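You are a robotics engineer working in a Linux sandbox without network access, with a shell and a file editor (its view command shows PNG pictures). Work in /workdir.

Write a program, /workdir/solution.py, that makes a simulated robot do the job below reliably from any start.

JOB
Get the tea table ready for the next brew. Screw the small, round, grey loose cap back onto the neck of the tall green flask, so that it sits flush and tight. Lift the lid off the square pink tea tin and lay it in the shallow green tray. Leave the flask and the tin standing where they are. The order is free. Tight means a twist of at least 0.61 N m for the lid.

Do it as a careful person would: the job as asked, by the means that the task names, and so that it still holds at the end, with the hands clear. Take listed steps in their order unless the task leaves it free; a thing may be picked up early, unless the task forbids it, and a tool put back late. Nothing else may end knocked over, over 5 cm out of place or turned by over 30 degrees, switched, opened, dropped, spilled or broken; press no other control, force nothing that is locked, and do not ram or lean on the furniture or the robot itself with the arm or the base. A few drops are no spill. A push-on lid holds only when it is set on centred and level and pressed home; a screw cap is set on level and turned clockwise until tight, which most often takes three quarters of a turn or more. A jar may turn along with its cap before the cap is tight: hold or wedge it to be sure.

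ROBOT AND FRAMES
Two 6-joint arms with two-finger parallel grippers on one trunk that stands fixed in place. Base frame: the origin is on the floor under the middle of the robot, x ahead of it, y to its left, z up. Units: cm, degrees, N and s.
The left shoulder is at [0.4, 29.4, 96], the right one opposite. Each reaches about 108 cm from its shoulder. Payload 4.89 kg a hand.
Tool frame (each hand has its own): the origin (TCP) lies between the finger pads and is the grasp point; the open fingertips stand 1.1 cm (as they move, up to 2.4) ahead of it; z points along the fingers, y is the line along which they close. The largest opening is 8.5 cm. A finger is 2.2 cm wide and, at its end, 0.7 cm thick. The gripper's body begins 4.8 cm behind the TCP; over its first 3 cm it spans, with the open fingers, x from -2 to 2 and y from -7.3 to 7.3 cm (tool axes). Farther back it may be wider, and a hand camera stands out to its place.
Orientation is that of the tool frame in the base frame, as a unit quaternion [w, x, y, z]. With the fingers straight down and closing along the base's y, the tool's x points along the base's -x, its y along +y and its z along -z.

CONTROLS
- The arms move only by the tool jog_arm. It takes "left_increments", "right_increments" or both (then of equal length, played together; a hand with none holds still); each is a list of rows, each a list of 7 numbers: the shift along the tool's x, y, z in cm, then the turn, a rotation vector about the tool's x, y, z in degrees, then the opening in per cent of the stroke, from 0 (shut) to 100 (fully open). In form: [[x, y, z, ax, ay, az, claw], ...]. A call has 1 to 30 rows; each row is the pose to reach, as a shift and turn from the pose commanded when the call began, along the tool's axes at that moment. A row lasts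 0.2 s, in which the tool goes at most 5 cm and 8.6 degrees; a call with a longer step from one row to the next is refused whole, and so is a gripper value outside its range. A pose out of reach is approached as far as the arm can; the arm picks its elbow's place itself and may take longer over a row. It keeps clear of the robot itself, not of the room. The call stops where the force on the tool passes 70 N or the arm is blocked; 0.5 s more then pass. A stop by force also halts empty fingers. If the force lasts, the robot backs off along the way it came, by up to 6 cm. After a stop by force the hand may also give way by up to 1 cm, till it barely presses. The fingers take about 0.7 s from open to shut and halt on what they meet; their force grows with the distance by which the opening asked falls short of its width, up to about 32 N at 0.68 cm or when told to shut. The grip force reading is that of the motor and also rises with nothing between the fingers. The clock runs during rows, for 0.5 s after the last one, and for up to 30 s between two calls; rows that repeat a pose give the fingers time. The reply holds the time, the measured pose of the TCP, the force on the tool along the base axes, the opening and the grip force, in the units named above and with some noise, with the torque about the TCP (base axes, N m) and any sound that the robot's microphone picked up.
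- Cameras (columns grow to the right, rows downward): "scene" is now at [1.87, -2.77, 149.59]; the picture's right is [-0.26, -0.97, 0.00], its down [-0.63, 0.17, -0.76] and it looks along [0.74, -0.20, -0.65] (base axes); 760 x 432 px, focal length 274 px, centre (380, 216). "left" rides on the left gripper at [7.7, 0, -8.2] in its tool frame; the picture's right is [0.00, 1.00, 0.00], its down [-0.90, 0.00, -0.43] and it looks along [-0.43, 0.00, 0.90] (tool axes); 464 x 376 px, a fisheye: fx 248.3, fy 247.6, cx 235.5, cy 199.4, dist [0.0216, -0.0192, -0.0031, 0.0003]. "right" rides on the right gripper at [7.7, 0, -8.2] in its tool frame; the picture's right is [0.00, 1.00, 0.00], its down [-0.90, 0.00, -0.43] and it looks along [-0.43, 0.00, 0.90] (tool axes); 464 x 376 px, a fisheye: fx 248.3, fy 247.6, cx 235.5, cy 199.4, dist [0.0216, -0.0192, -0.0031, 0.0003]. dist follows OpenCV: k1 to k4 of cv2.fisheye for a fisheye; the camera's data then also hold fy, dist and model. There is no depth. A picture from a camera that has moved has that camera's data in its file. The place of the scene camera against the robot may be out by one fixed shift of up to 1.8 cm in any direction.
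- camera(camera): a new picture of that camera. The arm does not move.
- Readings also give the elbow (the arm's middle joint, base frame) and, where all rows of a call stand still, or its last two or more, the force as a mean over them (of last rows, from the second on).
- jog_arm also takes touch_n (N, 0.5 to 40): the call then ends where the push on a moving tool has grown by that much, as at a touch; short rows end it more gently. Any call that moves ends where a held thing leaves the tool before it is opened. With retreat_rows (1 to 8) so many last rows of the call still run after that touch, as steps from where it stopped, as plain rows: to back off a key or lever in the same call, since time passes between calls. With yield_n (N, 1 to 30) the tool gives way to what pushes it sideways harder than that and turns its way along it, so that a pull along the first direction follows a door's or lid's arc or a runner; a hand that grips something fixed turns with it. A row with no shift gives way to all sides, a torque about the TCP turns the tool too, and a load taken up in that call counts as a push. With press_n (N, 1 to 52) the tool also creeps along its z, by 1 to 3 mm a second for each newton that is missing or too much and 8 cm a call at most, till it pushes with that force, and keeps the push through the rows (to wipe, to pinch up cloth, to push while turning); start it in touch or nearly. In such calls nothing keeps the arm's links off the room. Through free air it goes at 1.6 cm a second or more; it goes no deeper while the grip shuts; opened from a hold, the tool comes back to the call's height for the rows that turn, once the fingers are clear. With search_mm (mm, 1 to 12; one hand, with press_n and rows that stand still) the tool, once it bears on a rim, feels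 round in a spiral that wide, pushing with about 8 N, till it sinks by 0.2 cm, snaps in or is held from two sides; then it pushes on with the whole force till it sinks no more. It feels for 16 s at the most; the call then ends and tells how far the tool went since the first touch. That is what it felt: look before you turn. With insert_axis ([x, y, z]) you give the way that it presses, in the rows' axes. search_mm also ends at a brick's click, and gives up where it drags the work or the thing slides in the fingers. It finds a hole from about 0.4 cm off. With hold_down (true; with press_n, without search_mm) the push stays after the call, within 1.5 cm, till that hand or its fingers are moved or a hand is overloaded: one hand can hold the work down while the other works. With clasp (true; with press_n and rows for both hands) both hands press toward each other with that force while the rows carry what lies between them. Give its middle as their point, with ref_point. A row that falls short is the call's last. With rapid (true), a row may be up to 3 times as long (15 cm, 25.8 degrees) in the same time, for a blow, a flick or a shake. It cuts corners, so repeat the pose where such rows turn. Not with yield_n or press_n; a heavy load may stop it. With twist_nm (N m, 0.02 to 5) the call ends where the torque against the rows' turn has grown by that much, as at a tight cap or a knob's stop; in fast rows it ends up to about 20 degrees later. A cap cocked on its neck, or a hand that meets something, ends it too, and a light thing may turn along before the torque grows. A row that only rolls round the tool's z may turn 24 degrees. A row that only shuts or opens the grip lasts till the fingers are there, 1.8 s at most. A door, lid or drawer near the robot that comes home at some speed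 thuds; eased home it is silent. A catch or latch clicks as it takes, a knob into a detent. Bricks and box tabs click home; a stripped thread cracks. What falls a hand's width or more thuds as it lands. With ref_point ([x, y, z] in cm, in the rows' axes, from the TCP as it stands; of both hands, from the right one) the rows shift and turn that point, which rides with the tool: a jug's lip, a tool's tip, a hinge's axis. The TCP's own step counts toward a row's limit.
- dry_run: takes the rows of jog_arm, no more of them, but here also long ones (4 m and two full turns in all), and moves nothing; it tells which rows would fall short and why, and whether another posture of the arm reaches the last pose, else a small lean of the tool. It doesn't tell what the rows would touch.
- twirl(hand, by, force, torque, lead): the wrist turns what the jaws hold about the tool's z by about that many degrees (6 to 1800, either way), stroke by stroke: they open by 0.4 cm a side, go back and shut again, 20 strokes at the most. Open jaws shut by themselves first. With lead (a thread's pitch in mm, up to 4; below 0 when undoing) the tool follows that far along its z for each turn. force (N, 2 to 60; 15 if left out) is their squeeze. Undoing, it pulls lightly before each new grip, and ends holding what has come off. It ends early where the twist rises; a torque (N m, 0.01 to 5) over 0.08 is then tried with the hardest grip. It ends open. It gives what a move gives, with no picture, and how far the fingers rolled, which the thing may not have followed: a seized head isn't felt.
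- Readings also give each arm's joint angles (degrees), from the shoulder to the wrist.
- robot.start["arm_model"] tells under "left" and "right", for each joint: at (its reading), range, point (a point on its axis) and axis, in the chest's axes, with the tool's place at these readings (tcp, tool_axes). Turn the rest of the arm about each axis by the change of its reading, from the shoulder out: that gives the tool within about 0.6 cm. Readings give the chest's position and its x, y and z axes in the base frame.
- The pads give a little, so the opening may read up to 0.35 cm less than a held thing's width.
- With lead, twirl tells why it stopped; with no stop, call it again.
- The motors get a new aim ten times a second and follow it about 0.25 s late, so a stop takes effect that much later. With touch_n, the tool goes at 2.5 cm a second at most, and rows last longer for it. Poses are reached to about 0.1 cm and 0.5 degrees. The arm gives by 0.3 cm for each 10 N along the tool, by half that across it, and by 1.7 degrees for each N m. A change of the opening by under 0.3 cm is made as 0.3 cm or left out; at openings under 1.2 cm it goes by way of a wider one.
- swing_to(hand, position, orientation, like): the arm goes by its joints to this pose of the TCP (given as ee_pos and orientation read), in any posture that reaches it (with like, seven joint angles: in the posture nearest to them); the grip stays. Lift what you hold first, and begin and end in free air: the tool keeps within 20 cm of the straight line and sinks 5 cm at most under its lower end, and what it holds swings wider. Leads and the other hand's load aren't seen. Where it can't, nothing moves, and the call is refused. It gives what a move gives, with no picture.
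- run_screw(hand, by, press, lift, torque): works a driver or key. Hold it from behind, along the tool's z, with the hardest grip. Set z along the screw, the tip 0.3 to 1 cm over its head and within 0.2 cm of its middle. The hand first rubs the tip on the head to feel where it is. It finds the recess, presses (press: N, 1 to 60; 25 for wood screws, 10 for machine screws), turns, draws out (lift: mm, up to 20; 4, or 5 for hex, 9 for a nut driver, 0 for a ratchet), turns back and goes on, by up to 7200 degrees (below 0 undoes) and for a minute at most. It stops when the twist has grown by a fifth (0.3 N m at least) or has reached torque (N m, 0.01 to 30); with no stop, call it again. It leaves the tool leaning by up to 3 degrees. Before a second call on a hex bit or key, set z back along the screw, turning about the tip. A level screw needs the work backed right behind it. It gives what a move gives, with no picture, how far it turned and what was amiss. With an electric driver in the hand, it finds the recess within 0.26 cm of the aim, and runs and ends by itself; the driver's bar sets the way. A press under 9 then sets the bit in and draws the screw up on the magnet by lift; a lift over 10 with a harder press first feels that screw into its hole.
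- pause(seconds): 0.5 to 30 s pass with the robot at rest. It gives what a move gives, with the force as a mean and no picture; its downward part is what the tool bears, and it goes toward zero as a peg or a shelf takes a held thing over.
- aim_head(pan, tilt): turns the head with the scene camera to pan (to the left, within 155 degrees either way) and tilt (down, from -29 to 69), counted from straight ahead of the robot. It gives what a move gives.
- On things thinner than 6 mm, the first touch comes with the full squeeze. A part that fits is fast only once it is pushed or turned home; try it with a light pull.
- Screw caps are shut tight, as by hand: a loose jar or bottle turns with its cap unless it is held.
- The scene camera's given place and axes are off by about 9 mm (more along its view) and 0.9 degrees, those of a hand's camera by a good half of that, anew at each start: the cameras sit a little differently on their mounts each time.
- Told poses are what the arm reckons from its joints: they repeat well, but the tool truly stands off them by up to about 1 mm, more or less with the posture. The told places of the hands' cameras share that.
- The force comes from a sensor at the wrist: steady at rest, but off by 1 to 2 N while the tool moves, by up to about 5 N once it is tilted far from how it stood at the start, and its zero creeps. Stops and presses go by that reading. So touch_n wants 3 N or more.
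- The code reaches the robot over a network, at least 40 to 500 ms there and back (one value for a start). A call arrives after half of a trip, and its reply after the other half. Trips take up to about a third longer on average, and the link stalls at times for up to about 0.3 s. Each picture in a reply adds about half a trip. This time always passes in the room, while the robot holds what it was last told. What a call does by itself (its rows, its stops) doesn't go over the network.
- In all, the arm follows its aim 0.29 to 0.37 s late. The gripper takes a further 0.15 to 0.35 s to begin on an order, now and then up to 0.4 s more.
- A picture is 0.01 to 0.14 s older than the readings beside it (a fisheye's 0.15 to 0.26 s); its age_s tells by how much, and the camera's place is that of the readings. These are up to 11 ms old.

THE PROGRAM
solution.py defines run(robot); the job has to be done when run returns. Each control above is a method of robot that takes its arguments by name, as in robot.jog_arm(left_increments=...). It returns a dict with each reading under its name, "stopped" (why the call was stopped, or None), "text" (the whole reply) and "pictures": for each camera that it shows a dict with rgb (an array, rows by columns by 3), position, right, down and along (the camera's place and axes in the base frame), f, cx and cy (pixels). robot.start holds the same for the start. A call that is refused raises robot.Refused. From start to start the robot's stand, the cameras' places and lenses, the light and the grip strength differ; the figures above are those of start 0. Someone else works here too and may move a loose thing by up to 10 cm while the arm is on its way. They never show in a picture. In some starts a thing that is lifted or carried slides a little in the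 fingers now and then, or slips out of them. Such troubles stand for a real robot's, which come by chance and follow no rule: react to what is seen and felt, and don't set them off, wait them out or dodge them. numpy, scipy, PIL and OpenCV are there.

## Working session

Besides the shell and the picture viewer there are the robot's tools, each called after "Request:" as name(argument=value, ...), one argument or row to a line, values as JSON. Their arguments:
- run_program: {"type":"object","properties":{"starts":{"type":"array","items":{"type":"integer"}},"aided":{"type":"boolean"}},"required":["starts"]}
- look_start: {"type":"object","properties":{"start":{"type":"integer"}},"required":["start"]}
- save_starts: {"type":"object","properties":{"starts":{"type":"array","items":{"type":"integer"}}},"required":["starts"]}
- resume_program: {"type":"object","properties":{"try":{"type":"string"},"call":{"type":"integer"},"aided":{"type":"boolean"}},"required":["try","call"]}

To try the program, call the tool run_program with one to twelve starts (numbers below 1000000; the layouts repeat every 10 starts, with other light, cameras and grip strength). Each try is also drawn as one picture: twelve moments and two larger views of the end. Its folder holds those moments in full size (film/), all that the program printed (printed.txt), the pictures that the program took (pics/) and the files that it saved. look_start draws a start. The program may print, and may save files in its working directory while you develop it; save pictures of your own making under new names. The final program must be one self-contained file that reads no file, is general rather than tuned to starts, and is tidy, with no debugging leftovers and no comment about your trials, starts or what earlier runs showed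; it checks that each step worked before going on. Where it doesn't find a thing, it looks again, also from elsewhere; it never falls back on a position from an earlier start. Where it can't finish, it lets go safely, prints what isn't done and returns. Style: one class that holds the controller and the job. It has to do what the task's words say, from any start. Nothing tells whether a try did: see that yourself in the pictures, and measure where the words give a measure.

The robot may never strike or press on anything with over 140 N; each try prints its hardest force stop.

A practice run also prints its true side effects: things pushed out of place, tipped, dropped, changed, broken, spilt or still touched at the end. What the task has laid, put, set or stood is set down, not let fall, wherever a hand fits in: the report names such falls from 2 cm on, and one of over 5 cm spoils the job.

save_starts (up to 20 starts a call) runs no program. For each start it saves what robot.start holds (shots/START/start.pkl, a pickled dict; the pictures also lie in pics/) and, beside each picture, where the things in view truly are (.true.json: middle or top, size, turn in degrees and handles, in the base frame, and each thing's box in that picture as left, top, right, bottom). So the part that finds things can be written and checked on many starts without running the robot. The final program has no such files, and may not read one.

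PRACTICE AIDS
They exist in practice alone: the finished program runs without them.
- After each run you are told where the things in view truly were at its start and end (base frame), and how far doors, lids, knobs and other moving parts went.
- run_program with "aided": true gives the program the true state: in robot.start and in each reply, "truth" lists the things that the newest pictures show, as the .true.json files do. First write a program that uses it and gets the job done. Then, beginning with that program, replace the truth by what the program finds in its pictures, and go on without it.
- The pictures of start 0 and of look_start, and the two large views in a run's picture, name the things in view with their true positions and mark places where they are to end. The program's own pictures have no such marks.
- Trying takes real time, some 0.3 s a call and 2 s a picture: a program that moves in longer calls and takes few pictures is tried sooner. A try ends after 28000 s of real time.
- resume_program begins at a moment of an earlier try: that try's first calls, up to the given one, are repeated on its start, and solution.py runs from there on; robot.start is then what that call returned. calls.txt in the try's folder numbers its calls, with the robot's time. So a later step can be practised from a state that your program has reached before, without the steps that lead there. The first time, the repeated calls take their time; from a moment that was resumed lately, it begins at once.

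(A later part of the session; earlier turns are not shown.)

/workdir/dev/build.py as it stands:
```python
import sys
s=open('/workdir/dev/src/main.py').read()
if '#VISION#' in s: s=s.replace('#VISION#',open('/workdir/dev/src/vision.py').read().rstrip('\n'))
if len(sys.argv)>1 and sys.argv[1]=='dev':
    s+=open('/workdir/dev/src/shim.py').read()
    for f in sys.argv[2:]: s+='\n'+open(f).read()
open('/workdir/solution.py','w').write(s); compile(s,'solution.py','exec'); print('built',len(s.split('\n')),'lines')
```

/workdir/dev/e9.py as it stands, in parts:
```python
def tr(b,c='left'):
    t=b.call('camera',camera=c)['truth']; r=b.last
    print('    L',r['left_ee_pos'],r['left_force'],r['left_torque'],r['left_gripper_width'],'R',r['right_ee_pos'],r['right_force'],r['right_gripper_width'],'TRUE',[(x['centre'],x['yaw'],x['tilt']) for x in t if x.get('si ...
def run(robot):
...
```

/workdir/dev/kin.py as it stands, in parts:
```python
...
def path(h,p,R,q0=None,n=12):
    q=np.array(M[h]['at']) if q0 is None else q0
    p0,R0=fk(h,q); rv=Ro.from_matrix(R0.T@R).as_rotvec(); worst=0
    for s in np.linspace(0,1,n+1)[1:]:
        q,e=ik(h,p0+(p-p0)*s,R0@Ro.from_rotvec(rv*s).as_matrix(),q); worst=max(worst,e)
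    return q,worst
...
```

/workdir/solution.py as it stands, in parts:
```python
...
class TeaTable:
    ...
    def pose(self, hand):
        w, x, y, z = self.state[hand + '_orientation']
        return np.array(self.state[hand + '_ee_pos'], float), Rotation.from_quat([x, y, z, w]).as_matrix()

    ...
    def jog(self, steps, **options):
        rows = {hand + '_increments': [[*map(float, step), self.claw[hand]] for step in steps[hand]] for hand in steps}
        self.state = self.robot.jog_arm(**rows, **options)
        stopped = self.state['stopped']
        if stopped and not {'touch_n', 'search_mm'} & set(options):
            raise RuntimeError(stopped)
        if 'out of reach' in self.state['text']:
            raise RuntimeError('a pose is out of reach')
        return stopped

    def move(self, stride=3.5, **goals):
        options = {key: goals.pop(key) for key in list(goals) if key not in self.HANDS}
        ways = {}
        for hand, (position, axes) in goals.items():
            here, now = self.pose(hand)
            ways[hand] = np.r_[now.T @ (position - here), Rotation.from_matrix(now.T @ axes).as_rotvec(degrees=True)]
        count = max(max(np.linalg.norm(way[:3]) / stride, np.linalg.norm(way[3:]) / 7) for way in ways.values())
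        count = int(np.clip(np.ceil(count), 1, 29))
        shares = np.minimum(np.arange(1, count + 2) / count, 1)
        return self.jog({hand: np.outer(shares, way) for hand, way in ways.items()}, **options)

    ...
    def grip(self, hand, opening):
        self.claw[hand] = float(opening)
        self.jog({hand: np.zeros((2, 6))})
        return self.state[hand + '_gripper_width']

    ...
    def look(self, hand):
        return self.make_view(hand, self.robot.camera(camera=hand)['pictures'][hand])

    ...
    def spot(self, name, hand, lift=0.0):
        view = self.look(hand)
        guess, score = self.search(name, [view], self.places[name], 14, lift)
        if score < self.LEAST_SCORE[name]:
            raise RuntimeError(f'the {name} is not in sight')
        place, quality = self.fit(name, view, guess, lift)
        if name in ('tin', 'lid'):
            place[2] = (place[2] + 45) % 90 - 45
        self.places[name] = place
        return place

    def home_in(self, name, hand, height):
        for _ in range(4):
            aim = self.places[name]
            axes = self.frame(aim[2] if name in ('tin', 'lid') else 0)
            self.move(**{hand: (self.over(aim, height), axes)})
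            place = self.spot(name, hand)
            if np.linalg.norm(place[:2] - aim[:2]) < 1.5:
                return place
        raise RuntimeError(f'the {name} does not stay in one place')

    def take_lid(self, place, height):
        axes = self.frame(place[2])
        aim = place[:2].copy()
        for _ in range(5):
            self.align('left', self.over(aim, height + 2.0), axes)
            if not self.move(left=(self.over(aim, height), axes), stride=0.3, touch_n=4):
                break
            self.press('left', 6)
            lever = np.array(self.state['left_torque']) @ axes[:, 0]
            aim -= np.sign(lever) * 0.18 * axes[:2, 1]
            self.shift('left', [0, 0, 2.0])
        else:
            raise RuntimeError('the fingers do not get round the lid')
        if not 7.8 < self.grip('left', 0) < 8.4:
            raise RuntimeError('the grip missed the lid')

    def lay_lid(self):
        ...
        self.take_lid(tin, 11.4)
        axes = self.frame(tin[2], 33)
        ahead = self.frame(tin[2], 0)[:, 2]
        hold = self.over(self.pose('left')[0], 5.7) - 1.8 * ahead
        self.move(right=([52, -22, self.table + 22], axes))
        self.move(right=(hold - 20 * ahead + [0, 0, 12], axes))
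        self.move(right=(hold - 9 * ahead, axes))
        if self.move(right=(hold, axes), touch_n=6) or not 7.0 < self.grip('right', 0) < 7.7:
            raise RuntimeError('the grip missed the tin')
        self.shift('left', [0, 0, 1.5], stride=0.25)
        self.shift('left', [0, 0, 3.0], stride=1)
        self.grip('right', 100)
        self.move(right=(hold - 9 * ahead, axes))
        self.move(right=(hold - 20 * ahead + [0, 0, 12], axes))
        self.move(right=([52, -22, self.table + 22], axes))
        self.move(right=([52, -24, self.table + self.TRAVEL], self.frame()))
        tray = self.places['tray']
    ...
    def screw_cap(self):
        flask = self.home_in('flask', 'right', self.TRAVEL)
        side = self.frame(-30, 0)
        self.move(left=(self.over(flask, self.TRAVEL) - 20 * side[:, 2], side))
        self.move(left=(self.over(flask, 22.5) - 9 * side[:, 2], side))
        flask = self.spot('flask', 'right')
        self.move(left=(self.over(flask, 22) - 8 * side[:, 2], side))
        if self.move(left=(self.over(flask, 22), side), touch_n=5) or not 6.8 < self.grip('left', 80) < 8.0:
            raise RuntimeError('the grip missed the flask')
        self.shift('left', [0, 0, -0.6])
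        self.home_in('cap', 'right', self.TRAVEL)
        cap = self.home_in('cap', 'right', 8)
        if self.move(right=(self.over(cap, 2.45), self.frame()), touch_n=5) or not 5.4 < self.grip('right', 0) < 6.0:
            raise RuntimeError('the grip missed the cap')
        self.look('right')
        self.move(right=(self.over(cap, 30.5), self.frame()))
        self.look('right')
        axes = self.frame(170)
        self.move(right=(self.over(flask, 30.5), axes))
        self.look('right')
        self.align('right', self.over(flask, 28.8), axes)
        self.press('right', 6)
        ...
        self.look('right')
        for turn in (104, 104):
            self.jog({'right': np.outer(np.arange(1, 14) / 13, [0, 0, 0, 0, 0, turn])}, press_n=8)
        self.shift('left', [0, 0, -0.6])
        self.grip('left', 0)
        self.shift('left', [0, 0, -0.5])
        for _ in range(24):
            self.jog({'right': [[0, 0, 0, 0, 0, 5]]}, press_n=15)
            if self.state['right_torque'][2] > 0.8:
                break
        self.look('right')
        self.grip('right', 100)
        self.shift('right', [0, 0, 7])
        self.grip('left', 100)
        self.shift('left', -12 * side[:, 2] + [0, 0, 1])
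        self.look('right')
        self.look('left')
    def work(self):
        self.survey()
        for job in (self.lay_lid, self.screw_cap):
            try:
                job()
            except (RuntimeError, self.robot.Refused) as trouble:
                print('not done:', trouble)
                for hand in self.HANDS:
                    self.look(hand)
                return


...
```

```bash
cd /workdir/dev/src && cat > main.py <<'EOF'
"""Lays the lid of the tea tin in the tray and screws the cap onto the flask."""
import itertools

import cv2
import numpy as np
from scipy.optimize import least_squares
from scipy.spatial.transform import Rotation


class TeaTable:
    """The controller of both arms and their cameras, and the job itself.

    Units are cm, degrees, N and N m. A tool pose is (position, axes). The place of a thing is
    [x, y, height of its foot over the table, yaw, tilt about x, tilt about y].
    """

    HANDS = ('left', 'right')
    SIDE = {'left': 1, 'right': -1}
    # Poses of the left hand for a look over the whole table: x, y, z, heading, pitch. The right one mirrors them.
    SURVEY = [(55, 22, 120, 0, 90), (66, 24, 116, -60, 90), (66, 24, 116, 70, 90), (66, 24, 117, 0, 110),
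              (52, 22, 118, 0, 65)]
    # Convex parts, each a list of cross-sections: height, half length, half width, corner radius.
    SHAPES = {
        'flask': [[(0, 5, 5, 5), (19.4, 5, 5, 5), (20.4, 4.65, 4.65, 4.65), (24, 2.55, 2.55, 2.55)],
                  [(24, 2.55, 2.55, 2.55), (25.8, 2.55, 2.55, 2.55)]],
        'cap': [[(1.8, 2.87, 2.87, 2.87)]],
        'tin': [[(0, 3.65, 3.65, 1.1), (9.8, 3.65, 3.65, 1.1)], [(9.8, 3.8, 3.8, 1.3), (11.5, 3.8, 3.8, 1.3)]],
        'lid': [[(0, 3.8, 3.8, 1.3), (1.7, 3.8, 3.8, 1.3)]],
        'tray': [[(0, 8.6, 5.6, 0.3), (3, 8.85, 5.85, 0.3)]],
    }
    SYMMETRY = {'tin': 90, 'lid': 90, 'tray': 180}
    LEAST_SCORE = {'flask': 0.22, 'cap': 0.5, 'tin': 0.35, 'lid': 0.45, 'tray': 0.4}
    WOOD = (0.22, -0.31)    # log(red / green) and log(blue / green) of the table top
    TRAVEL = 33.0           # height over the table at which a hand clears everything
    RIM = 25.8              # height of the flask's mouth
    TIGHT = 0.85            # twist aimed at
    TIGHT_ENOUGH = 0.7      # twist accepted where the grip can give no more

    def __init__(self, robot):
        self.robot = robot
        self.state = robot.start
        self.claw = {hand: 100.0 for hand in self.HANDS}
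        self.trail = {hand: [] for hand in self.HANDS}
        self.mount = {hand: np.zeros(6) for hand in self.HANDS}
        self.table = None
        self.places = {}
        self.lid_loose = False
        self.cap_on_neck = False

    # ---------------------------------------------------------------- arms

    @staticmethod
    def frame(heading=0.0, pitch=90.0):
        """Tool axes for fingers that point along the heading, by pitch below the level."""
        turn = Rotation.from_euler('ZY', [heading, pitch - 90], degrees=True)
        return (turn * Rotation.from_quat([0, 1, 0, 0])).as_matrix()

    def pose(self, hand):
        w, x, y, z = self.state[hand + '_orientation']
        return np.array(self.state[hand + '_ee_pos'], float), Rotation.from_quat([x, y, z, w]).as_matrix()

    def height(self, hand):
        return self.pose(hand)[0][2] - self.table

    def over(self, place, height):
        return np.array([place[0], place[1], self.table + height])

    def jog(self, steps, **options):
        """Plays rows of shifts and turns. Tells whether a touch that was asked for has ended them."""
        rows = {hand + '_increments': [[*map(float, step), self.claw[hand]] for step in steps[hand]] for hand in steps}
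        self.state = self.robot.jog_arm(**rows, **options)
        stopped = self.state['stopped']
        if stopped and 'search_mm' not in options and 'as was asked' not in stopped:
            raise RuntimeError(stopped)
        if 'out of reach' in self.state['text']:
            raise RuntimeError('a pose is out of reach')
        return bool(stopped)

    def move(self, goals, stride=3.5, **options):
        """Takes each hand in a straight line to its pose."""
        ways = {}
        for hand, (position, axes) in goals.items():
            here, now = self.pose(hand)
            ways[hand] = np.r_[now.T @ (position - here), Rotation.from_matrix(now.T @ axes).as_rotvec(degrees=True)]
        count = max(max(np.linalg.norm(way[:3]) / stride, np.linalg.norm(way[3:]) / 7) for way in ways.values())
        count = int(np.clip(np.ceil(count), 1, 29))
        shares = np.minimum(np.arange(1, count + 2) / count, 1)
        return self.jog({hand: np.outer(shares, way) for hand, way in ways.items()}, **options)

    def go(self, hand, position, axes=None, **options):
        return self.move({hand: (position, self.pose(hand)[1] if axes is None else axes)}, **options)

    def lift(self, hand, by, **options):
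        return self.go(hand, self.pose(hand)[0] + [0, 0, by], **options)

    def grip(self, hand, opening):
        self.claw[hand] = float(opening)
        self.jog({hand: np.zeros((2, 6))})
        return self.state[hand + '_gripper_width']

    def press(self, hand, force, **options):
        return self.jog({hand: np.zeros((4, 6))}, press_n=force, **options)

    def enter(self, hand, *poses):
        """Brings a hand in from the side, and notes the way back."""
        for pose in poses:
            self.trail[hand].append(self.pose(hand))
            self.go(hand, *pose)

    def withdraw(self, hand):
        """Opens a hand and takes it back to the travel height."""
        if self.claw[hand] < 100:
            self.grip(hand, 100)
        while self.trail[hand]:
            self.go(hand, *self.trail[hand].pop())
        if self.height(hand) < self.TRAVEL - 1:
            self.lift(hand, self.TRAVEL - self.height(hand))

    def park(self, hand):
        self.withdraw(hand)
        self.go(hand, self.over((52, 24 * self.SIDE[hand]), self.TRAVEL), self.frame())

    # ---------------------------------------------------------------- pictures

    def look(self, hand):
        """A picture of a hand's camera, with its colours told against those of the table."""
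        view = dict(self.robot.camera(camera=hand)['pictures'][hand], hand=hand)
        rgb = cv2.GaussianBlur(view['rgb'].astype(np.float32), (0, 0), 0.7)
        logs = np.log(rgb + 4)
        tint = logs[..., [0, 2]] - logs[..., [1]]
        wood = np.array(self.WOOD)
        for tolerance in (0.15, 0.08):
            like = (np.linalg.norm(tint - wood, axis=2) < tolerance) & (rgb[..., 1] > 50) & (tint[..., 0] > 0.14)
            if like.sum() > 500:
                wood = np.median(tint[like], axis=0)
        view['red'], view['blue'] = (tint - wood).astype(np.float32).transpose(2, 0, 1).copy()
        view['light'] = np.log(rgb.mean(axis=2) + 4)
        view['dark'] = rgb.max(axis=2) < 55
        return view

    def eye(self, view, mount=None):
        """The place and axes of the camera, corrected by the error of its mount."""
        mount = self.mount[view['hand']] if mount is None else mount
        axes = np.array([view['right'], view['down'], view['along']]).T
        return view['position'] + axes @ mount[:3], axes @ Rotation.from_rotvec(mount[3:], degrees=True).as_matrix()

    def sample(self, view, image, points, outside=np.nan):
        """The values of a fisheye image at an array of points in the room."""
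        eye, axes = self.eye(view)
        x, y, z = np.moveaxis((points - eye) @ axes, -1, 0)
        radius = np.hypot(x, y) + 1e-9
        angle = np.arctan2(radius, z)
        scale = np.where(angle < 1.0, angle * np.polyval([*view['dist'][::-1], 1], angle ** 2) / radius, 1e3)
        columns = (view['cx'] + view['f'] * x * scale).astype(np.float32)
        rows = (view['cy'] + view['fy'] * y * scale).astype(np.float32)
        return cv2.remap(image, columns, rows, cv2.INTER_LINEAR, borderValue=outside)

    @staticmethod
    def grid(centre, half, step, z):
        ticks = np.arange(-half, half + step / 2, step)
        x, y = np.meshgrid(centre[0] + ticks, centre[1] + ticks, indexing='ij')
        return np.dstack([x, y, np.full_like(x, z)])

    # ---------------------------------------------------------------- calibration on the grain of the table

    def grain(self, view, points):
        """The fine pattern of the wood at a grid of points, and where wood is seen."""
        wood = (np.abs(view['red']) < 0.13) & (np.abs(view['blue'] + 0.08) < 0.17) & ~view['dark']
        mask = self.sample(view, wood.astype(np.float32), points, 0) > 0.99
        weight = mask.astype(np.float32)
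        light = self.sample(view, view['light'], points, 0) * weight
        fine, broad = (cv2.GaussianBlur(light, (0, 0), s) / (cv2.GaussianBlur(weight, (0, 0), s) + 1e-4) for s in (1, 4))
        return (fine - broad) * weight, mask

    def table_height(self, views, centre):
        """The height at which the views agree best on the grain."""
        def agreement(z):
            total = 0
            maps = [self.grain(view, self.grid(centre, 40, 0.6, z)) for view in views]
            for (a, seen_a), (b, seen_b) in itertools.combinations(maps, 2):
                a, b = (np.clip(m[seen_a & seen_b], -0.03, 0.03) for m in (a, b))
                total += a @ b / (np.sqrt((a @ a) * (b @ b)) + 0.05)
            return total
        return max(np.arange(60.0, 100.0), key=agreement)

    @staticmethod
    def match(first, second, reach, half=9):
        """Cells of one grain map, and where the same patches lie in another."""
        margin = half + reach
        both = cv2.erode((first[1] & second[1]).astype(np.uint8), np.ones((2 * half + 3,) * 2), borderValue=0)
        both[:margin] = both[-margin:] = both[:, :margin] = both[:, -margin:] = 0
        corners = cv2.goodFeaturesToTrack(first[0], 70, 0.002, 10, mask=both, blockSize=11)
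        found = []
        for c, r in [] if corners is None else corners[:, 0].astype(int):
            fit = cv2.matchTemplate(second[0][r - margin:r + margin + 1, c - margin:c + margin + 1],
                                    first[0][r - half:r + half + 1, c - half:c + half + 1], cv2.TM_CCOEFF_NORMED)
            a, b = np.unravel_index(fit.argmax(), fit.shape)
            if fit[a, b] < 0.7 or min(a, b) == 0 or max(a, b) == 2 * reach:
                continue
            near = fit[a - 1:a + 2, b - 1:b + 2].astype(float)
            slope = np.array([near[2, 1] - near[0, 1], near[1, 2] - near[1, 0]]) / 2
            cross = (near[2, 2] + near[0, 0] - near[0, 2] - near[2, 0]) / 4
            bend = np.array([[near[:, 1] @ [1, -2, 1], cross], [cross, near[1] @ [1, -2, 1]]])
            if np.linalg.eigvalsh(-bend)[0] > 0.02:
                found.append([(r, c), np.array([r + a, c + b]) - reach - np.linalg.solve(bend, slope)])
        return np.reshape(found, (-1, 2, 2))

    def calibrate(self, views, centre):
        """Finds the error of a camera's mount that makes its views meet on the table. Gives the table's height."""
        hand, step = views[0]['hand'], 0.2
        unknown = np.r_[self.mount[hand], self.table]
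        for reach in (10, 3):
            points = self.grid(centre, 42, step, unknown[6])
            maps = [self.grain(view, points) for view in views]
            pairs = []
            for pair in itertools.combinations(range(len(views)), 2):
                spots = points[0, 0] + step * self.match(maps[pair[0]], maps[pair[1]], reach) @ np.eye(2, 3)
                eyes = [self.eye(views[k]) for k in pair]
                pairs.append([(k, (spots[:, n] - eyes[n][0]) @ eyes[n][1]) for n, k in enumerate(pair)])

            def gaps(values):
                eyes = [self.eye(view, values[:6]) for view in views]

                def hits(k, rays):
                    rays = rays @ eyes[k][1].T
                    return eyes[k][0][:2] + rays[:, :2] * (values[6] - eyes[k][0][2]) / rays[:, 2:]
                return np.concatenate([values[:6] * 0.1] + [(hits(*a) - hits(*b)).ravel() for a, b in pairs])

            for scale in (0.4, 0.1):
                unknown = least_squares(gaps, unknown, loss='cauchy', f_scale=scale).x
            self.mount[hand] = unknown[:6]
        if np.sum(np.abs(gaps(unknown)) < 0.15) < 150:
            self.mount[hand] = np.zeros(6)
            raise RuntimeError('the views do not agree on the table')
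        return unknown[6]

    # ---------------------------------------------------------------- finding things

    @staticmethod
    def likeness(name, view):
        """How much each pixel has the colour of a thing, from 0 to 1."""
        red, blue = view['red'], view['blue']
        if name == 'flask':
            like = np.minimum((-red - 0.33) / 0.15, (blue + 0.2) / 0.1)
        elif name == 'tray':
            like = np.minimum((-red - 0.28) / 0.15, (-blue - 0.05) / 0.12)
        elif name == 'cap':
            like = np.minimum((blue - red - 0.07) / 0.12, (0.26 - np.abs(red + blue)) / 0.1) * ~view['dark']
        else:
            like = (red + blue - 0.1) / 0.17
        return np.clip(like, 0, 1).astype(np.float32)

    @staticmethod
    def contrast(name, view):
        """An image that falls evenly from about 1 to 0 across the outline of a thing."""
        red, blue = view['red'], view['blue']
        if name in ('flask', 'tray'):
            return np.clip(-red / 0.55, -0.3, 1.2)
        if name == 'cap':
            return np.clip((blue - red) / 0.35, -0.3, 1.3)
        return np.clip(blue / 0.3, -0.3, 1.2)

    def search(self, name, views, around, half):
        """The place near another where the views show the colour and plan of a thing best, and its score."""
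        step, pad = 0.5, 20
        sections = [section for part in self.SHAPES[name] for section in part]
        sections = sections if name == 'flask' else sections[-1:]
        images = [self.likeness(name, view) for view in views]
        maps = []
        for section in sections:
            points = self.grid(around, half + pad * step, step, self.table + around[2] + section[0])
            maps.append(np.mean([self.sample(view, image, points, 0) for view, image in zip(views, images)], axis=0))
        found = []
        for yaw in range(0, self.SYMMETRY.get(name, 1), 10):
            local = np.abs(self.grid((0, 0), 12, step, 0) @ Rotation.from_euler('z', yaw, degrees=True).as_matrix())
            score = 0
            for (_, length, width, corner), seen in zip(sections, maps):
                out = np.linalg.norm(np.maximum(local[..., :2] - [length - corner, width - corner], 0), axis=2) - corner
                inside, ring = out < 0, (out > 0.4) & (out < 1.9)
                score = score + cv2.filter2D(seen, -1, inside / inside.sum() - ring / ring.sum())[pad:-pad, pad:-pad]
            row, column = np.unravel_index(score.argmax(), score.shape)
            found.append((np.r_[points[row + pad, column + pad, :2], around[2], yaw, 0, 0], score.max() / len(sections)))
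        return max(found, key=lambda item: item[1])

    @staticmethod
    def attitude(place):
        tilt = Rotation.from_rotvec([place[4], place[5], 0], degrees=True)
        return (tilt * Rotation.from_euler('z', place[3], degrees=True)).as_matrix()

    def corners(self, name, place):
        """The corner points of each part of a thing at a place."""
        angles = np.radians(np.arange(3.75, 360, 7.5))
        ring = np.c_[np.cos(angles), np.sin(angles), 0 * angles]
        parts = [np.vstack([np.sign(ring) * [a - r, b - r, 0] + ring * r + [0, 0, z] for z, a, b, r in part])
                 for part in self.SHAPES[name]]
        return [self.over(place, place[2]) + part @ self.attitude(place).T for part in parts]

    def edges(self, name, view, place, reach):
        """Seeks the outline of a thing in a view. Gives a function that tells how far, at some place, the model's
        outline misses it, and the number of spots tried. Outlines are cast onto the level of the thing's top."""
        eye = self.eye(view)[0]
        level = self.corners(name, place)[-1][:, 2].max()
        pixel = (eye[2] - level) / view['f']

        def cast(at):
            return [eye[:2] + (part[:, :2] - eye[:2]) * (level - eye[2]) / (part[:, 2:] - eye[2])
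                    for part in self.corners(name, at)]

        parts = cast(place)
        every = np.vstack(parts)
        starts = np.cumsum([0] + [len(part) for part in parts])
        hulls = [start + cv2.convexHull(part.astype(np.float32), returnPoints=False)[:, 0]
                 for start, part in zip(starts, parts)]
        weights, normals = [], []
        for hull in hulls:
            others = [every[other].astype(np.float32) for other in hulls if other is not hull]
            loop = np.r_[hull, hull[0]]
            sides = np.diff(every[loop], axis=0)
            run = np.r_[0, np.cumsum(np.linalg.norm(sides, axis=1))]
            for distance in np.arange(0.01, run[-1], 0.25):
                i = np.searchsorted(run, distance) - 1
                share = (distance - run[i]) / (run[i + 1] - run[i])
                weight = np.zeros(len(every))
                weight[loop[i:i + 2]] = 1 - share, share
                if all(cv2.pointPolygonTest(other, tuple(weight @ every), True) < -0.05 for other in others):
                    weights.append(weight)
                    normals.append(sides[i, ::-1] * [1, -1] / (run[i + 1] - run[i]))
        weights, normals = np.array(weights), np.array(normals)
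        spots = weights @ every
        ticks = np.arange(-reach - 4 * pixel, reach + 4 * pixel, pixel / 2)
        across = spots[:, None] + normals[:, None] * ticks[:, None]
        profile = self.sample(view, self.contrast(name, view), np.dstack([across, np.full(across.shape[:2], level)]))
        fall = np.nan_to_num(cv2.filter2D(profile, -1, np.array([[1, 2, 3, 3, 2, 0, -2, -3, -3, -2, -1]]) / 11))[:, 5:-5]
        peak = np.clip(fall.argmax(axis=1), 1, fall.shape[1] - 2)
        before, top, after = (fall[np.arange(len(fall)), peak + d] for d in (-1, 0, 1))
        good = (top > 0.15) & (top >= before) & (top >= after)
        offsets = ticks[5:-5][peak] + pixel / 4 * (before - after) / (before + after - 2 * top - 1e-6)
        seen = spots + normals * offsets[:, None]
        return lambda at: np.sum((seen - weights @ np.vstack(cast(at))) * normals, axis=1)[good], len(spots)

    def fit(self, name, views, guess, free=(0, 1, 3)):
        """Moves a place along its free entries till the outline fits the views. Also gives the share that fits."""
        place, free = np.array(guess, float), list(free)
        for reach in (1.5, 1.0, 0.6, 0.35, 0.35)[len(free) < 6:]:
            outlines = [self.edges(name, view, place, reach) for view in views]

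            def misses(values):
                at = place.copy()
                at[free] = values[1:]
                gaps = [outline(at) - values[0] for outline, _ in outlines]
                return np.concatenate([[2 * values[0]], 0.002 * (at - guess), *gaps])

            result = least_squares(misses, np.r_[0, place[free]], loss='cauchy', f_scale=max(reach / 5, 0.08))
            place[free] = result.x[1:]
        return place, np.sum(np.abs(result.fun[7:]) < 0.18) / sum(count for _, count in outlines)

    def survey(self):
        """Looks over the whole table with both hands, calibrates their cameras and notes where the things are."""
        views = {hand: [] for hand in self.HANDS}
        for x, y, z, heading, pitch in self.SURVEY:
            self.move({hand: ([x, side * y, z], self.frame(side * heading, pitch)) for hand, side in self.SIDE.items()})
            for hand in self.HANDS:
                views[hand].append(self.look(hand))
        self.table = self.table_height(views['left'], (75, 24))
        self.table = np.mean([self.calibrate(views[hand], (75, 24 * side)) for hand, side in self.SIDE.items()])
        self.places = {}
        for name in ('flask', 'cap', 'tin', 'tray'):
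            place, score = max((self.search(name, seen, (75, 0, 0), 50) for seen in views.values()), key=lambda f: f[1])
            if score > self.LEAST_SCORE[name]:
                self.places[name] = place

    def spot(self, name, hand):
        """Looks for a standing thing near where it was last seen, and measures its place."""
        view = self.look(hand)
        place, score = self.search(name, [view], self.places.pop(name), 14)
        if score < self.LEAST_SCORE[name]:
            raise RuntimeError(f'the {name} is not in sight')
        place, share = self.fit(name, [view], place)
        period = self.SYMMETRY.get(name)
        place[3] = (place[3] + period / 2) % period - period / 2 if period else 0
        self.places[name] = place
        return place

    def home_in(self, name, hand, height, heading=0.0):
        """Brings a hand over a thing, and follows it where it has been moved."""
        if name not in self.places:
            raise RuntimeError(f'the {name} was not found')
        for _ in range(4):
            aim = self.places[name]
            self.go(hand, self.over(aim, height), self.frame(heading))
            place = self.spot(name, hand)
            if np.linalg.norm(place[:2] - aim[:2]) < 1.5:
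                return place
        raise RuntimeError(f'the {name} does not stay in one place')

    # ---------------------------------------------------------------- the lid

    def take_lid(self, middle, axes):
        """Grips the lid, which is nearly as wide as the jaws open. A finger that lands on it shows by its lever."""
        middle = middle.copy()
        for _ in range(5):
            self.go('left', middle - 3 * axes[:, 2], axes)
            self.go('left', middle - 2.6 * axes[:, 2], axes)
            self.go('left', middle + 0.3 * axes[:, 2], axes, stride=0.3, touch_n=4)
            if (middle - self.pose('left')[0]) @ axes[:, 2] < 1.1:
                break
            self.press('left', 6)
            middle -= np.sign(np.dot(self.state['left_torque'], axes[:, 0])) * 0.18 * axes[:, 1]
            self.go('left', self.pose('left')[0] - 1.5 * axes[:, 2])
        else:
            raise RuntimeError('the fingers do not get round the lid')
        if not 7.8 < self.grip('left', 0) < 8.4:
            raise RuntimeError('the grip missed the lid')

    def open_tin(self):
        """Pulls the lid off with the left hand while the right one holds the tin."""
        tin = self.home_in('tin', 'left', self.TRAVEL)
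        tin = self.home_in('tin', 'left', 15.5, tin[3])
        self.take_lid(self.over(tin, 10.7), self.frame(tin[3]))
        axes, ahead = self.frame(tin[3], 33), self.frame(tin[3], 0)[:, 2]
        hold = self.over(self.pose('left')[0], 5.7) - 1.8 * ahead
        self.enter('right', (self.over((52, -22), 22), axes), (hold - 20 * ahead + [0, 0, 12], axes),
                   (hold - 9 * ahead, axes))
        self.trail['right'].append(self.pose('right'))
        if self.go('right', hold, axes, touch_n=6) or not 7.0 < self.grip('right', 0) < 7.7:
            raise RuntimeError('the grip missed the tin')
        self.lift('left', 1.5, stride=0.25)
        self.lid_loose = True
        self.lift('left', 2.5, stride=1)
        self.withdraw('right')

    def set_lid_down(self):
        tray = self.places['tray']
        axes = self.frame(tray[3] - 90)
        self.go('left', self.over(tray, 15) - 7 * axes[:, 0], axes)
        tray = self.spot('tray', 'left')
        axes = self.frame(tray[3] - 90)
        self.go('left', self.over(tray, 15), axes)
        self.go('left', self.over(tray, 6), axes)
        self.go('left', self.over(tray, 0.8), axes, stride=0.3, touch_n=4)
        self.withdraw('left')

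    def lay_lid(self):
        self.home_in('tray', 'left', self.TRAVEL)
        self.open_tin()
        self.set_lid_down()
        self.look('left')

    # ---------------------------------------------------------------- the cap

    def hold_flask(self):
        """Takes the flask by its shoulder with the left hand. Gives the force that this hand reads when free."""
        flask = self.home_in('flask', 'right', self.TRAVEL)
        axes = self.frame(-30, 0)
        self.enter('left', (self.over(flask, self.TRAVEL) - 20 * axes[:, 2], axes),
                   (self.over(flask, 22) - 10 * axes[:, 2], axes))
        if np.linalg.norm(self.spot('flask', 'right')[:2] - flask[:2]) > 0.7:
            raise RuntimeError('the flask has been moved')
        free = self.state['left_force'][2]
        self.trail['left'].append(self.pose('left'))
        if self.go('left', self.over(flask, 22), axes, touch_n=5) or not 6.8 < self.grip('left', 80) < 8.0:
            raise RuntimeError('the grip missed the flask')
        self.bear_down(free + 12)
        self.spot('flask', 'right')
        return free

    def bear_down(self, force):
        for _ in range(4):
            missing = force - self.state['left_force'][2]
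            if abs(missing) < 3:
                break
            self.lift('left', -np.clip(0.04 * missing, -0.6, 0.6))

    def take_cap(self, cap, heading):
        axes = self.frame(heading)
        self.go('right', self.over(cap, cap[2] + 5), axes)
        if self.go('right', self.over(cap, cap[2] + 2.35), axes, touch_n=5) or not 5.4 < self.grip('right', 0) < 6.0:
            raise RuntimeError('the grip missed the cap')

    def fetch_cap(self):
        self.home_in('cap', 'right', self.TRAVEL)
        cap = self.home_in('cap', 'right', 8)
        self.take_cap(cap, 0)
        self.go('right', self.over(cap, self.RIM + 4.5))
        self.go('right', self.over(self.places['flask'], self.RIM + 4.5), self.frame())
        self.go('right', self.over(self.places['flask'], self.RIM + 3.5), self.frame())
        self.go('right', self.over(self.places['flask'], self.RIM - 1.5), stride=0.3, touch_n=4)
        self.cap_on_neck = True

    def inspect_cap(self):
        flask = self.places['flask']
        if self.claw['right'] < 100:
            self.grip('right', 100)
        self.lift('right', self.RIM + 6 - self.height('right'))
        for heading in (0, 85, 170):
            self.go('right', self.over(flask, self.RIM + 6), self.frame(heading))
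            self.look('right')
        return np.r_[flask[:2], 24.7, 0, 0, 0]

    def tighten(self, free):
        self.grip('left', 0)
        self.bear_down(free + 22)
        zero, twist, turned, stalled = self.state['right_torque'][2], 0.0, 0, 0
        while twist < self.TIGHT and stalled < 4 and turned < 320:
            turn = 15 if twist < 0.15 else 4
            self.jog({'right': np.outer([0.5, 1], [0, 0, 0, 0, 0, turn])}, press_n=12)
            now = self.state['right_torque'][2] - zero
            stalled = stalled + 1 if 0.15 < twist and now < twist + 0.04 else 0
            twist, turned = max(twist, now), turned + turn
        return twist

    def screw_cap(self):
        free = self.hold_flask()
        self.fetch_cap()
        low = self.height('right')
        cap = self.inspect_cap()
        self.take_cap(cap, 170)
        if low > self.RIM + 1.8:
            self.press('right', 8, search_mm=6)
        self.tighten(free)
        self.grip('right', 100)
        self.bear_down(free + 5)
        self.withdraw('left')
        self.inspect_cap()

    def work(self):
        self.survey()
        for job in (self.lay_lid, self.screw_cap):
            try:
                job()
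            except (RuntimeError, self.robot.Refused) as trouble:
                print('not done:', trouble)
                for hand in self.HANDS:
                    self.look(hand)
                return


def run(robot):
    TeaTable(robot).work()
EOF
cd /workdir; python dev/build.py dev; cat > dev/t2.py <<'EOF'
import sys,pickle,time,types,numpy as np,cv2
sys.path.insert(0,'/workdir')
import solution
np.set_printoptions(precision=2,suppress=True,linewidth=200,floatmode='fixed',sign=' ')
class Fake:
    start={}; Refused=Exception
    def camera(s,camera): return {'pictures':{camera:s.pic}}
def view(J,e):
    J.robot.pic=e['pic']; return J.look(e['cam'])
def load(d,cal=True):
    log=pickle.load(open(f'/workdir/runs/{d}/log.pkl','rb')); J=solution.TeaTable(Fake())
    V=[view(J,e) for e in log]
    if cal:
        vs={h:[v for v in V[:10] if v['hand']==h] for h in J.HANDS}
        J.table=J.table_height(vs['left'],(75,24)); J.tables=[J.calibrate(vs[h],(75,24*s)) for h,s in J.SIDE.items()]; J.table=np.mean(J.tables)
    return J,log,V
if __name__=='__main__':
    res={}
    for s in (1,2,3,4,5,6,7,8,9,13):
        t=time.time(); J,log,V=load(f'011_start{s}'); L={(e['cam'][0]+e['tag']):v for e,v in zip(log,V) if e['cam']!='scene'}
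        F=np.array([t for t in log[-1]['truth'] if t['name']=='tea flask'][0]['centre'][:2]); P=dict(flask=F,tin=F+[2,20],cap=F+[5,-15],tray=F+[-2,37])
        print(s,np.array(J.tables),time.time()-t)
        for n in P:
            c='r' if n in('flask','cap') else 'l'
            for h in 'lr':
                g,sc=J.search(n,[v for k,v in L.items() if k.startswith(h+'cal')],(75,0,0),50); res.setdefault((n,'survey',h),[]).append([*(g[:2]-P[n]),g[3],sc,0,0])
            for k in (c+n,c+n+'2'):
                t=time.time(); g,sc=J.search(n,[L[k]],np.r_[P[n]+[3,4],0],14); p,q=J.fit(n,[L[k]],g)
                res.setdefault((n,k),[]).append([*(p[:2]-P[n]),(p[3]+45)%90-45,sc,q,time.time()-t])
    for k,v in res.items():
        v=np.array(v); print(k,'mean',v.mean(0),'sd',v.std(0)[:3],'min',v.min(0)[3:5])
EOF
sed -i "s/    V=\[view(J,e) for e in log\]/    V=[view(J,e) if e['cam']!='scene' else None for e in log]/" dev/t2.py; python dev/t2.py
```

```text
built 592 lines
1 [ 79.97  80.04] 3.0580508708953857
2 [ 80.05  79.99] 2.3287711143493652
3 [ 79.90  79.90] 2.319000005722046
4 [ 80.02  79.73] 2.980750560760498
5 [ 79.99  79.90] 2.803589344024658
6 [ 79.96  80.06] 2.2661163806915283
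7 [ 79.98  79.96] 2.3478243350982666
8 [ 79.89  79.87] 2.6131322383880615
9 [ 79.91  79.81] 3.59053635597229
13 [ 80.01  79.76] 3.583509922027588
('flask', 'survey', 'l') mean [-0.10 -0.15  0.00  0.27  0.00  0.00] sd [ 0.49  0.59  0.00] min [ 0.22  0.00]
('flask', 'survey', 'r') mean [ 0.75  0.40  0.00  0.41  0.00  0.00] sd [ 0.25  0.20  0.00] min [ 0.36  0.00]
('flask', 'rflask') mean [-0.02  0.01  2.15  0.57  0.93  0.14] sd [  0.07   0.09  24.15] min [ 0.52  0.91]
('flask', 'rflask2') mean [  0.02   0.00  23.58   0.45   0.95   0.22] sd [  0.07   0.09  18.07] min [ 0.38  0.93]
('tin', 'survey', 'l') mean [-0.30  0.25  0.00  0.65  0.00  0.00] sd [ 0.24  0.25  0.00] min [ 0.56  0.00]
('tin', 'survey', 'r') mean [-0.15 -0.35  0.00  0.52  0.00  0.00] sd [ 0.23  0.23  0.00] min [ 0.41  0.00]
('tin', 'ltin') mean [ 0.00  0.03 -0.31  0.78  0.99  0.07] sd [ 0.09  0.11  0.23] min [ 0.66  0.98]
('tin', 'ltin2') mean [ 0.05  0.03 -0.44  0.98  0.98  0.07] sd [ 0.10  0.11  0.25] min [ 0.96  0.97]
('cap', 'survey', 'l') mean [  8.60  44.10   0.00   0.57   0.00   0.00] sd [ 11.12  10.27   0.00] min [ 0.55  0.00]
('cap', 'survey', 'r') mean [-0.05  0.00  0.00  0.96  0.00  0.00] sd [ 0.15  0.00  0.00] min [ 0.93  0.00]
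('cap', 'rcap') mean [-0.03  0.00  0.35  1.00  1.00  0.06] sd [ 0.08  0.08  2.16] min [ 0.99  0.99]
('cap', 'rcap2') mean [-0.03  0.02 -0.18  0.99  1.00  0.04] sd [ 0.07  0.08  2.46] min [ 0.98  1.00]
('tray', 'survey', 'l') mean [-0.25 -0.05  0.00  0.93  0.00  0.00] sd [ 0.25  0.15  0.00] min [ 0.88  0.00]
('tray', 'survey', 'r') mean [-0.45 -0.70  0.00  0.65  0.00  0.00] sd [ 0.15  0.24  0.00] min [ 0.57  0.00]
('tray', 'ltray') mean [-0.03 -0.03 -0.08  0.94  0.92  0.08] sd [ 0.09  0.11  0.14] min [ 0.91  0.84]
('tray', 'ltray2') mean [ 0.03  0.04 -0.04  0.98  0.94  0.07] sd [ 0.09  0.11  0.11] min [ 0.96  0.92]
```

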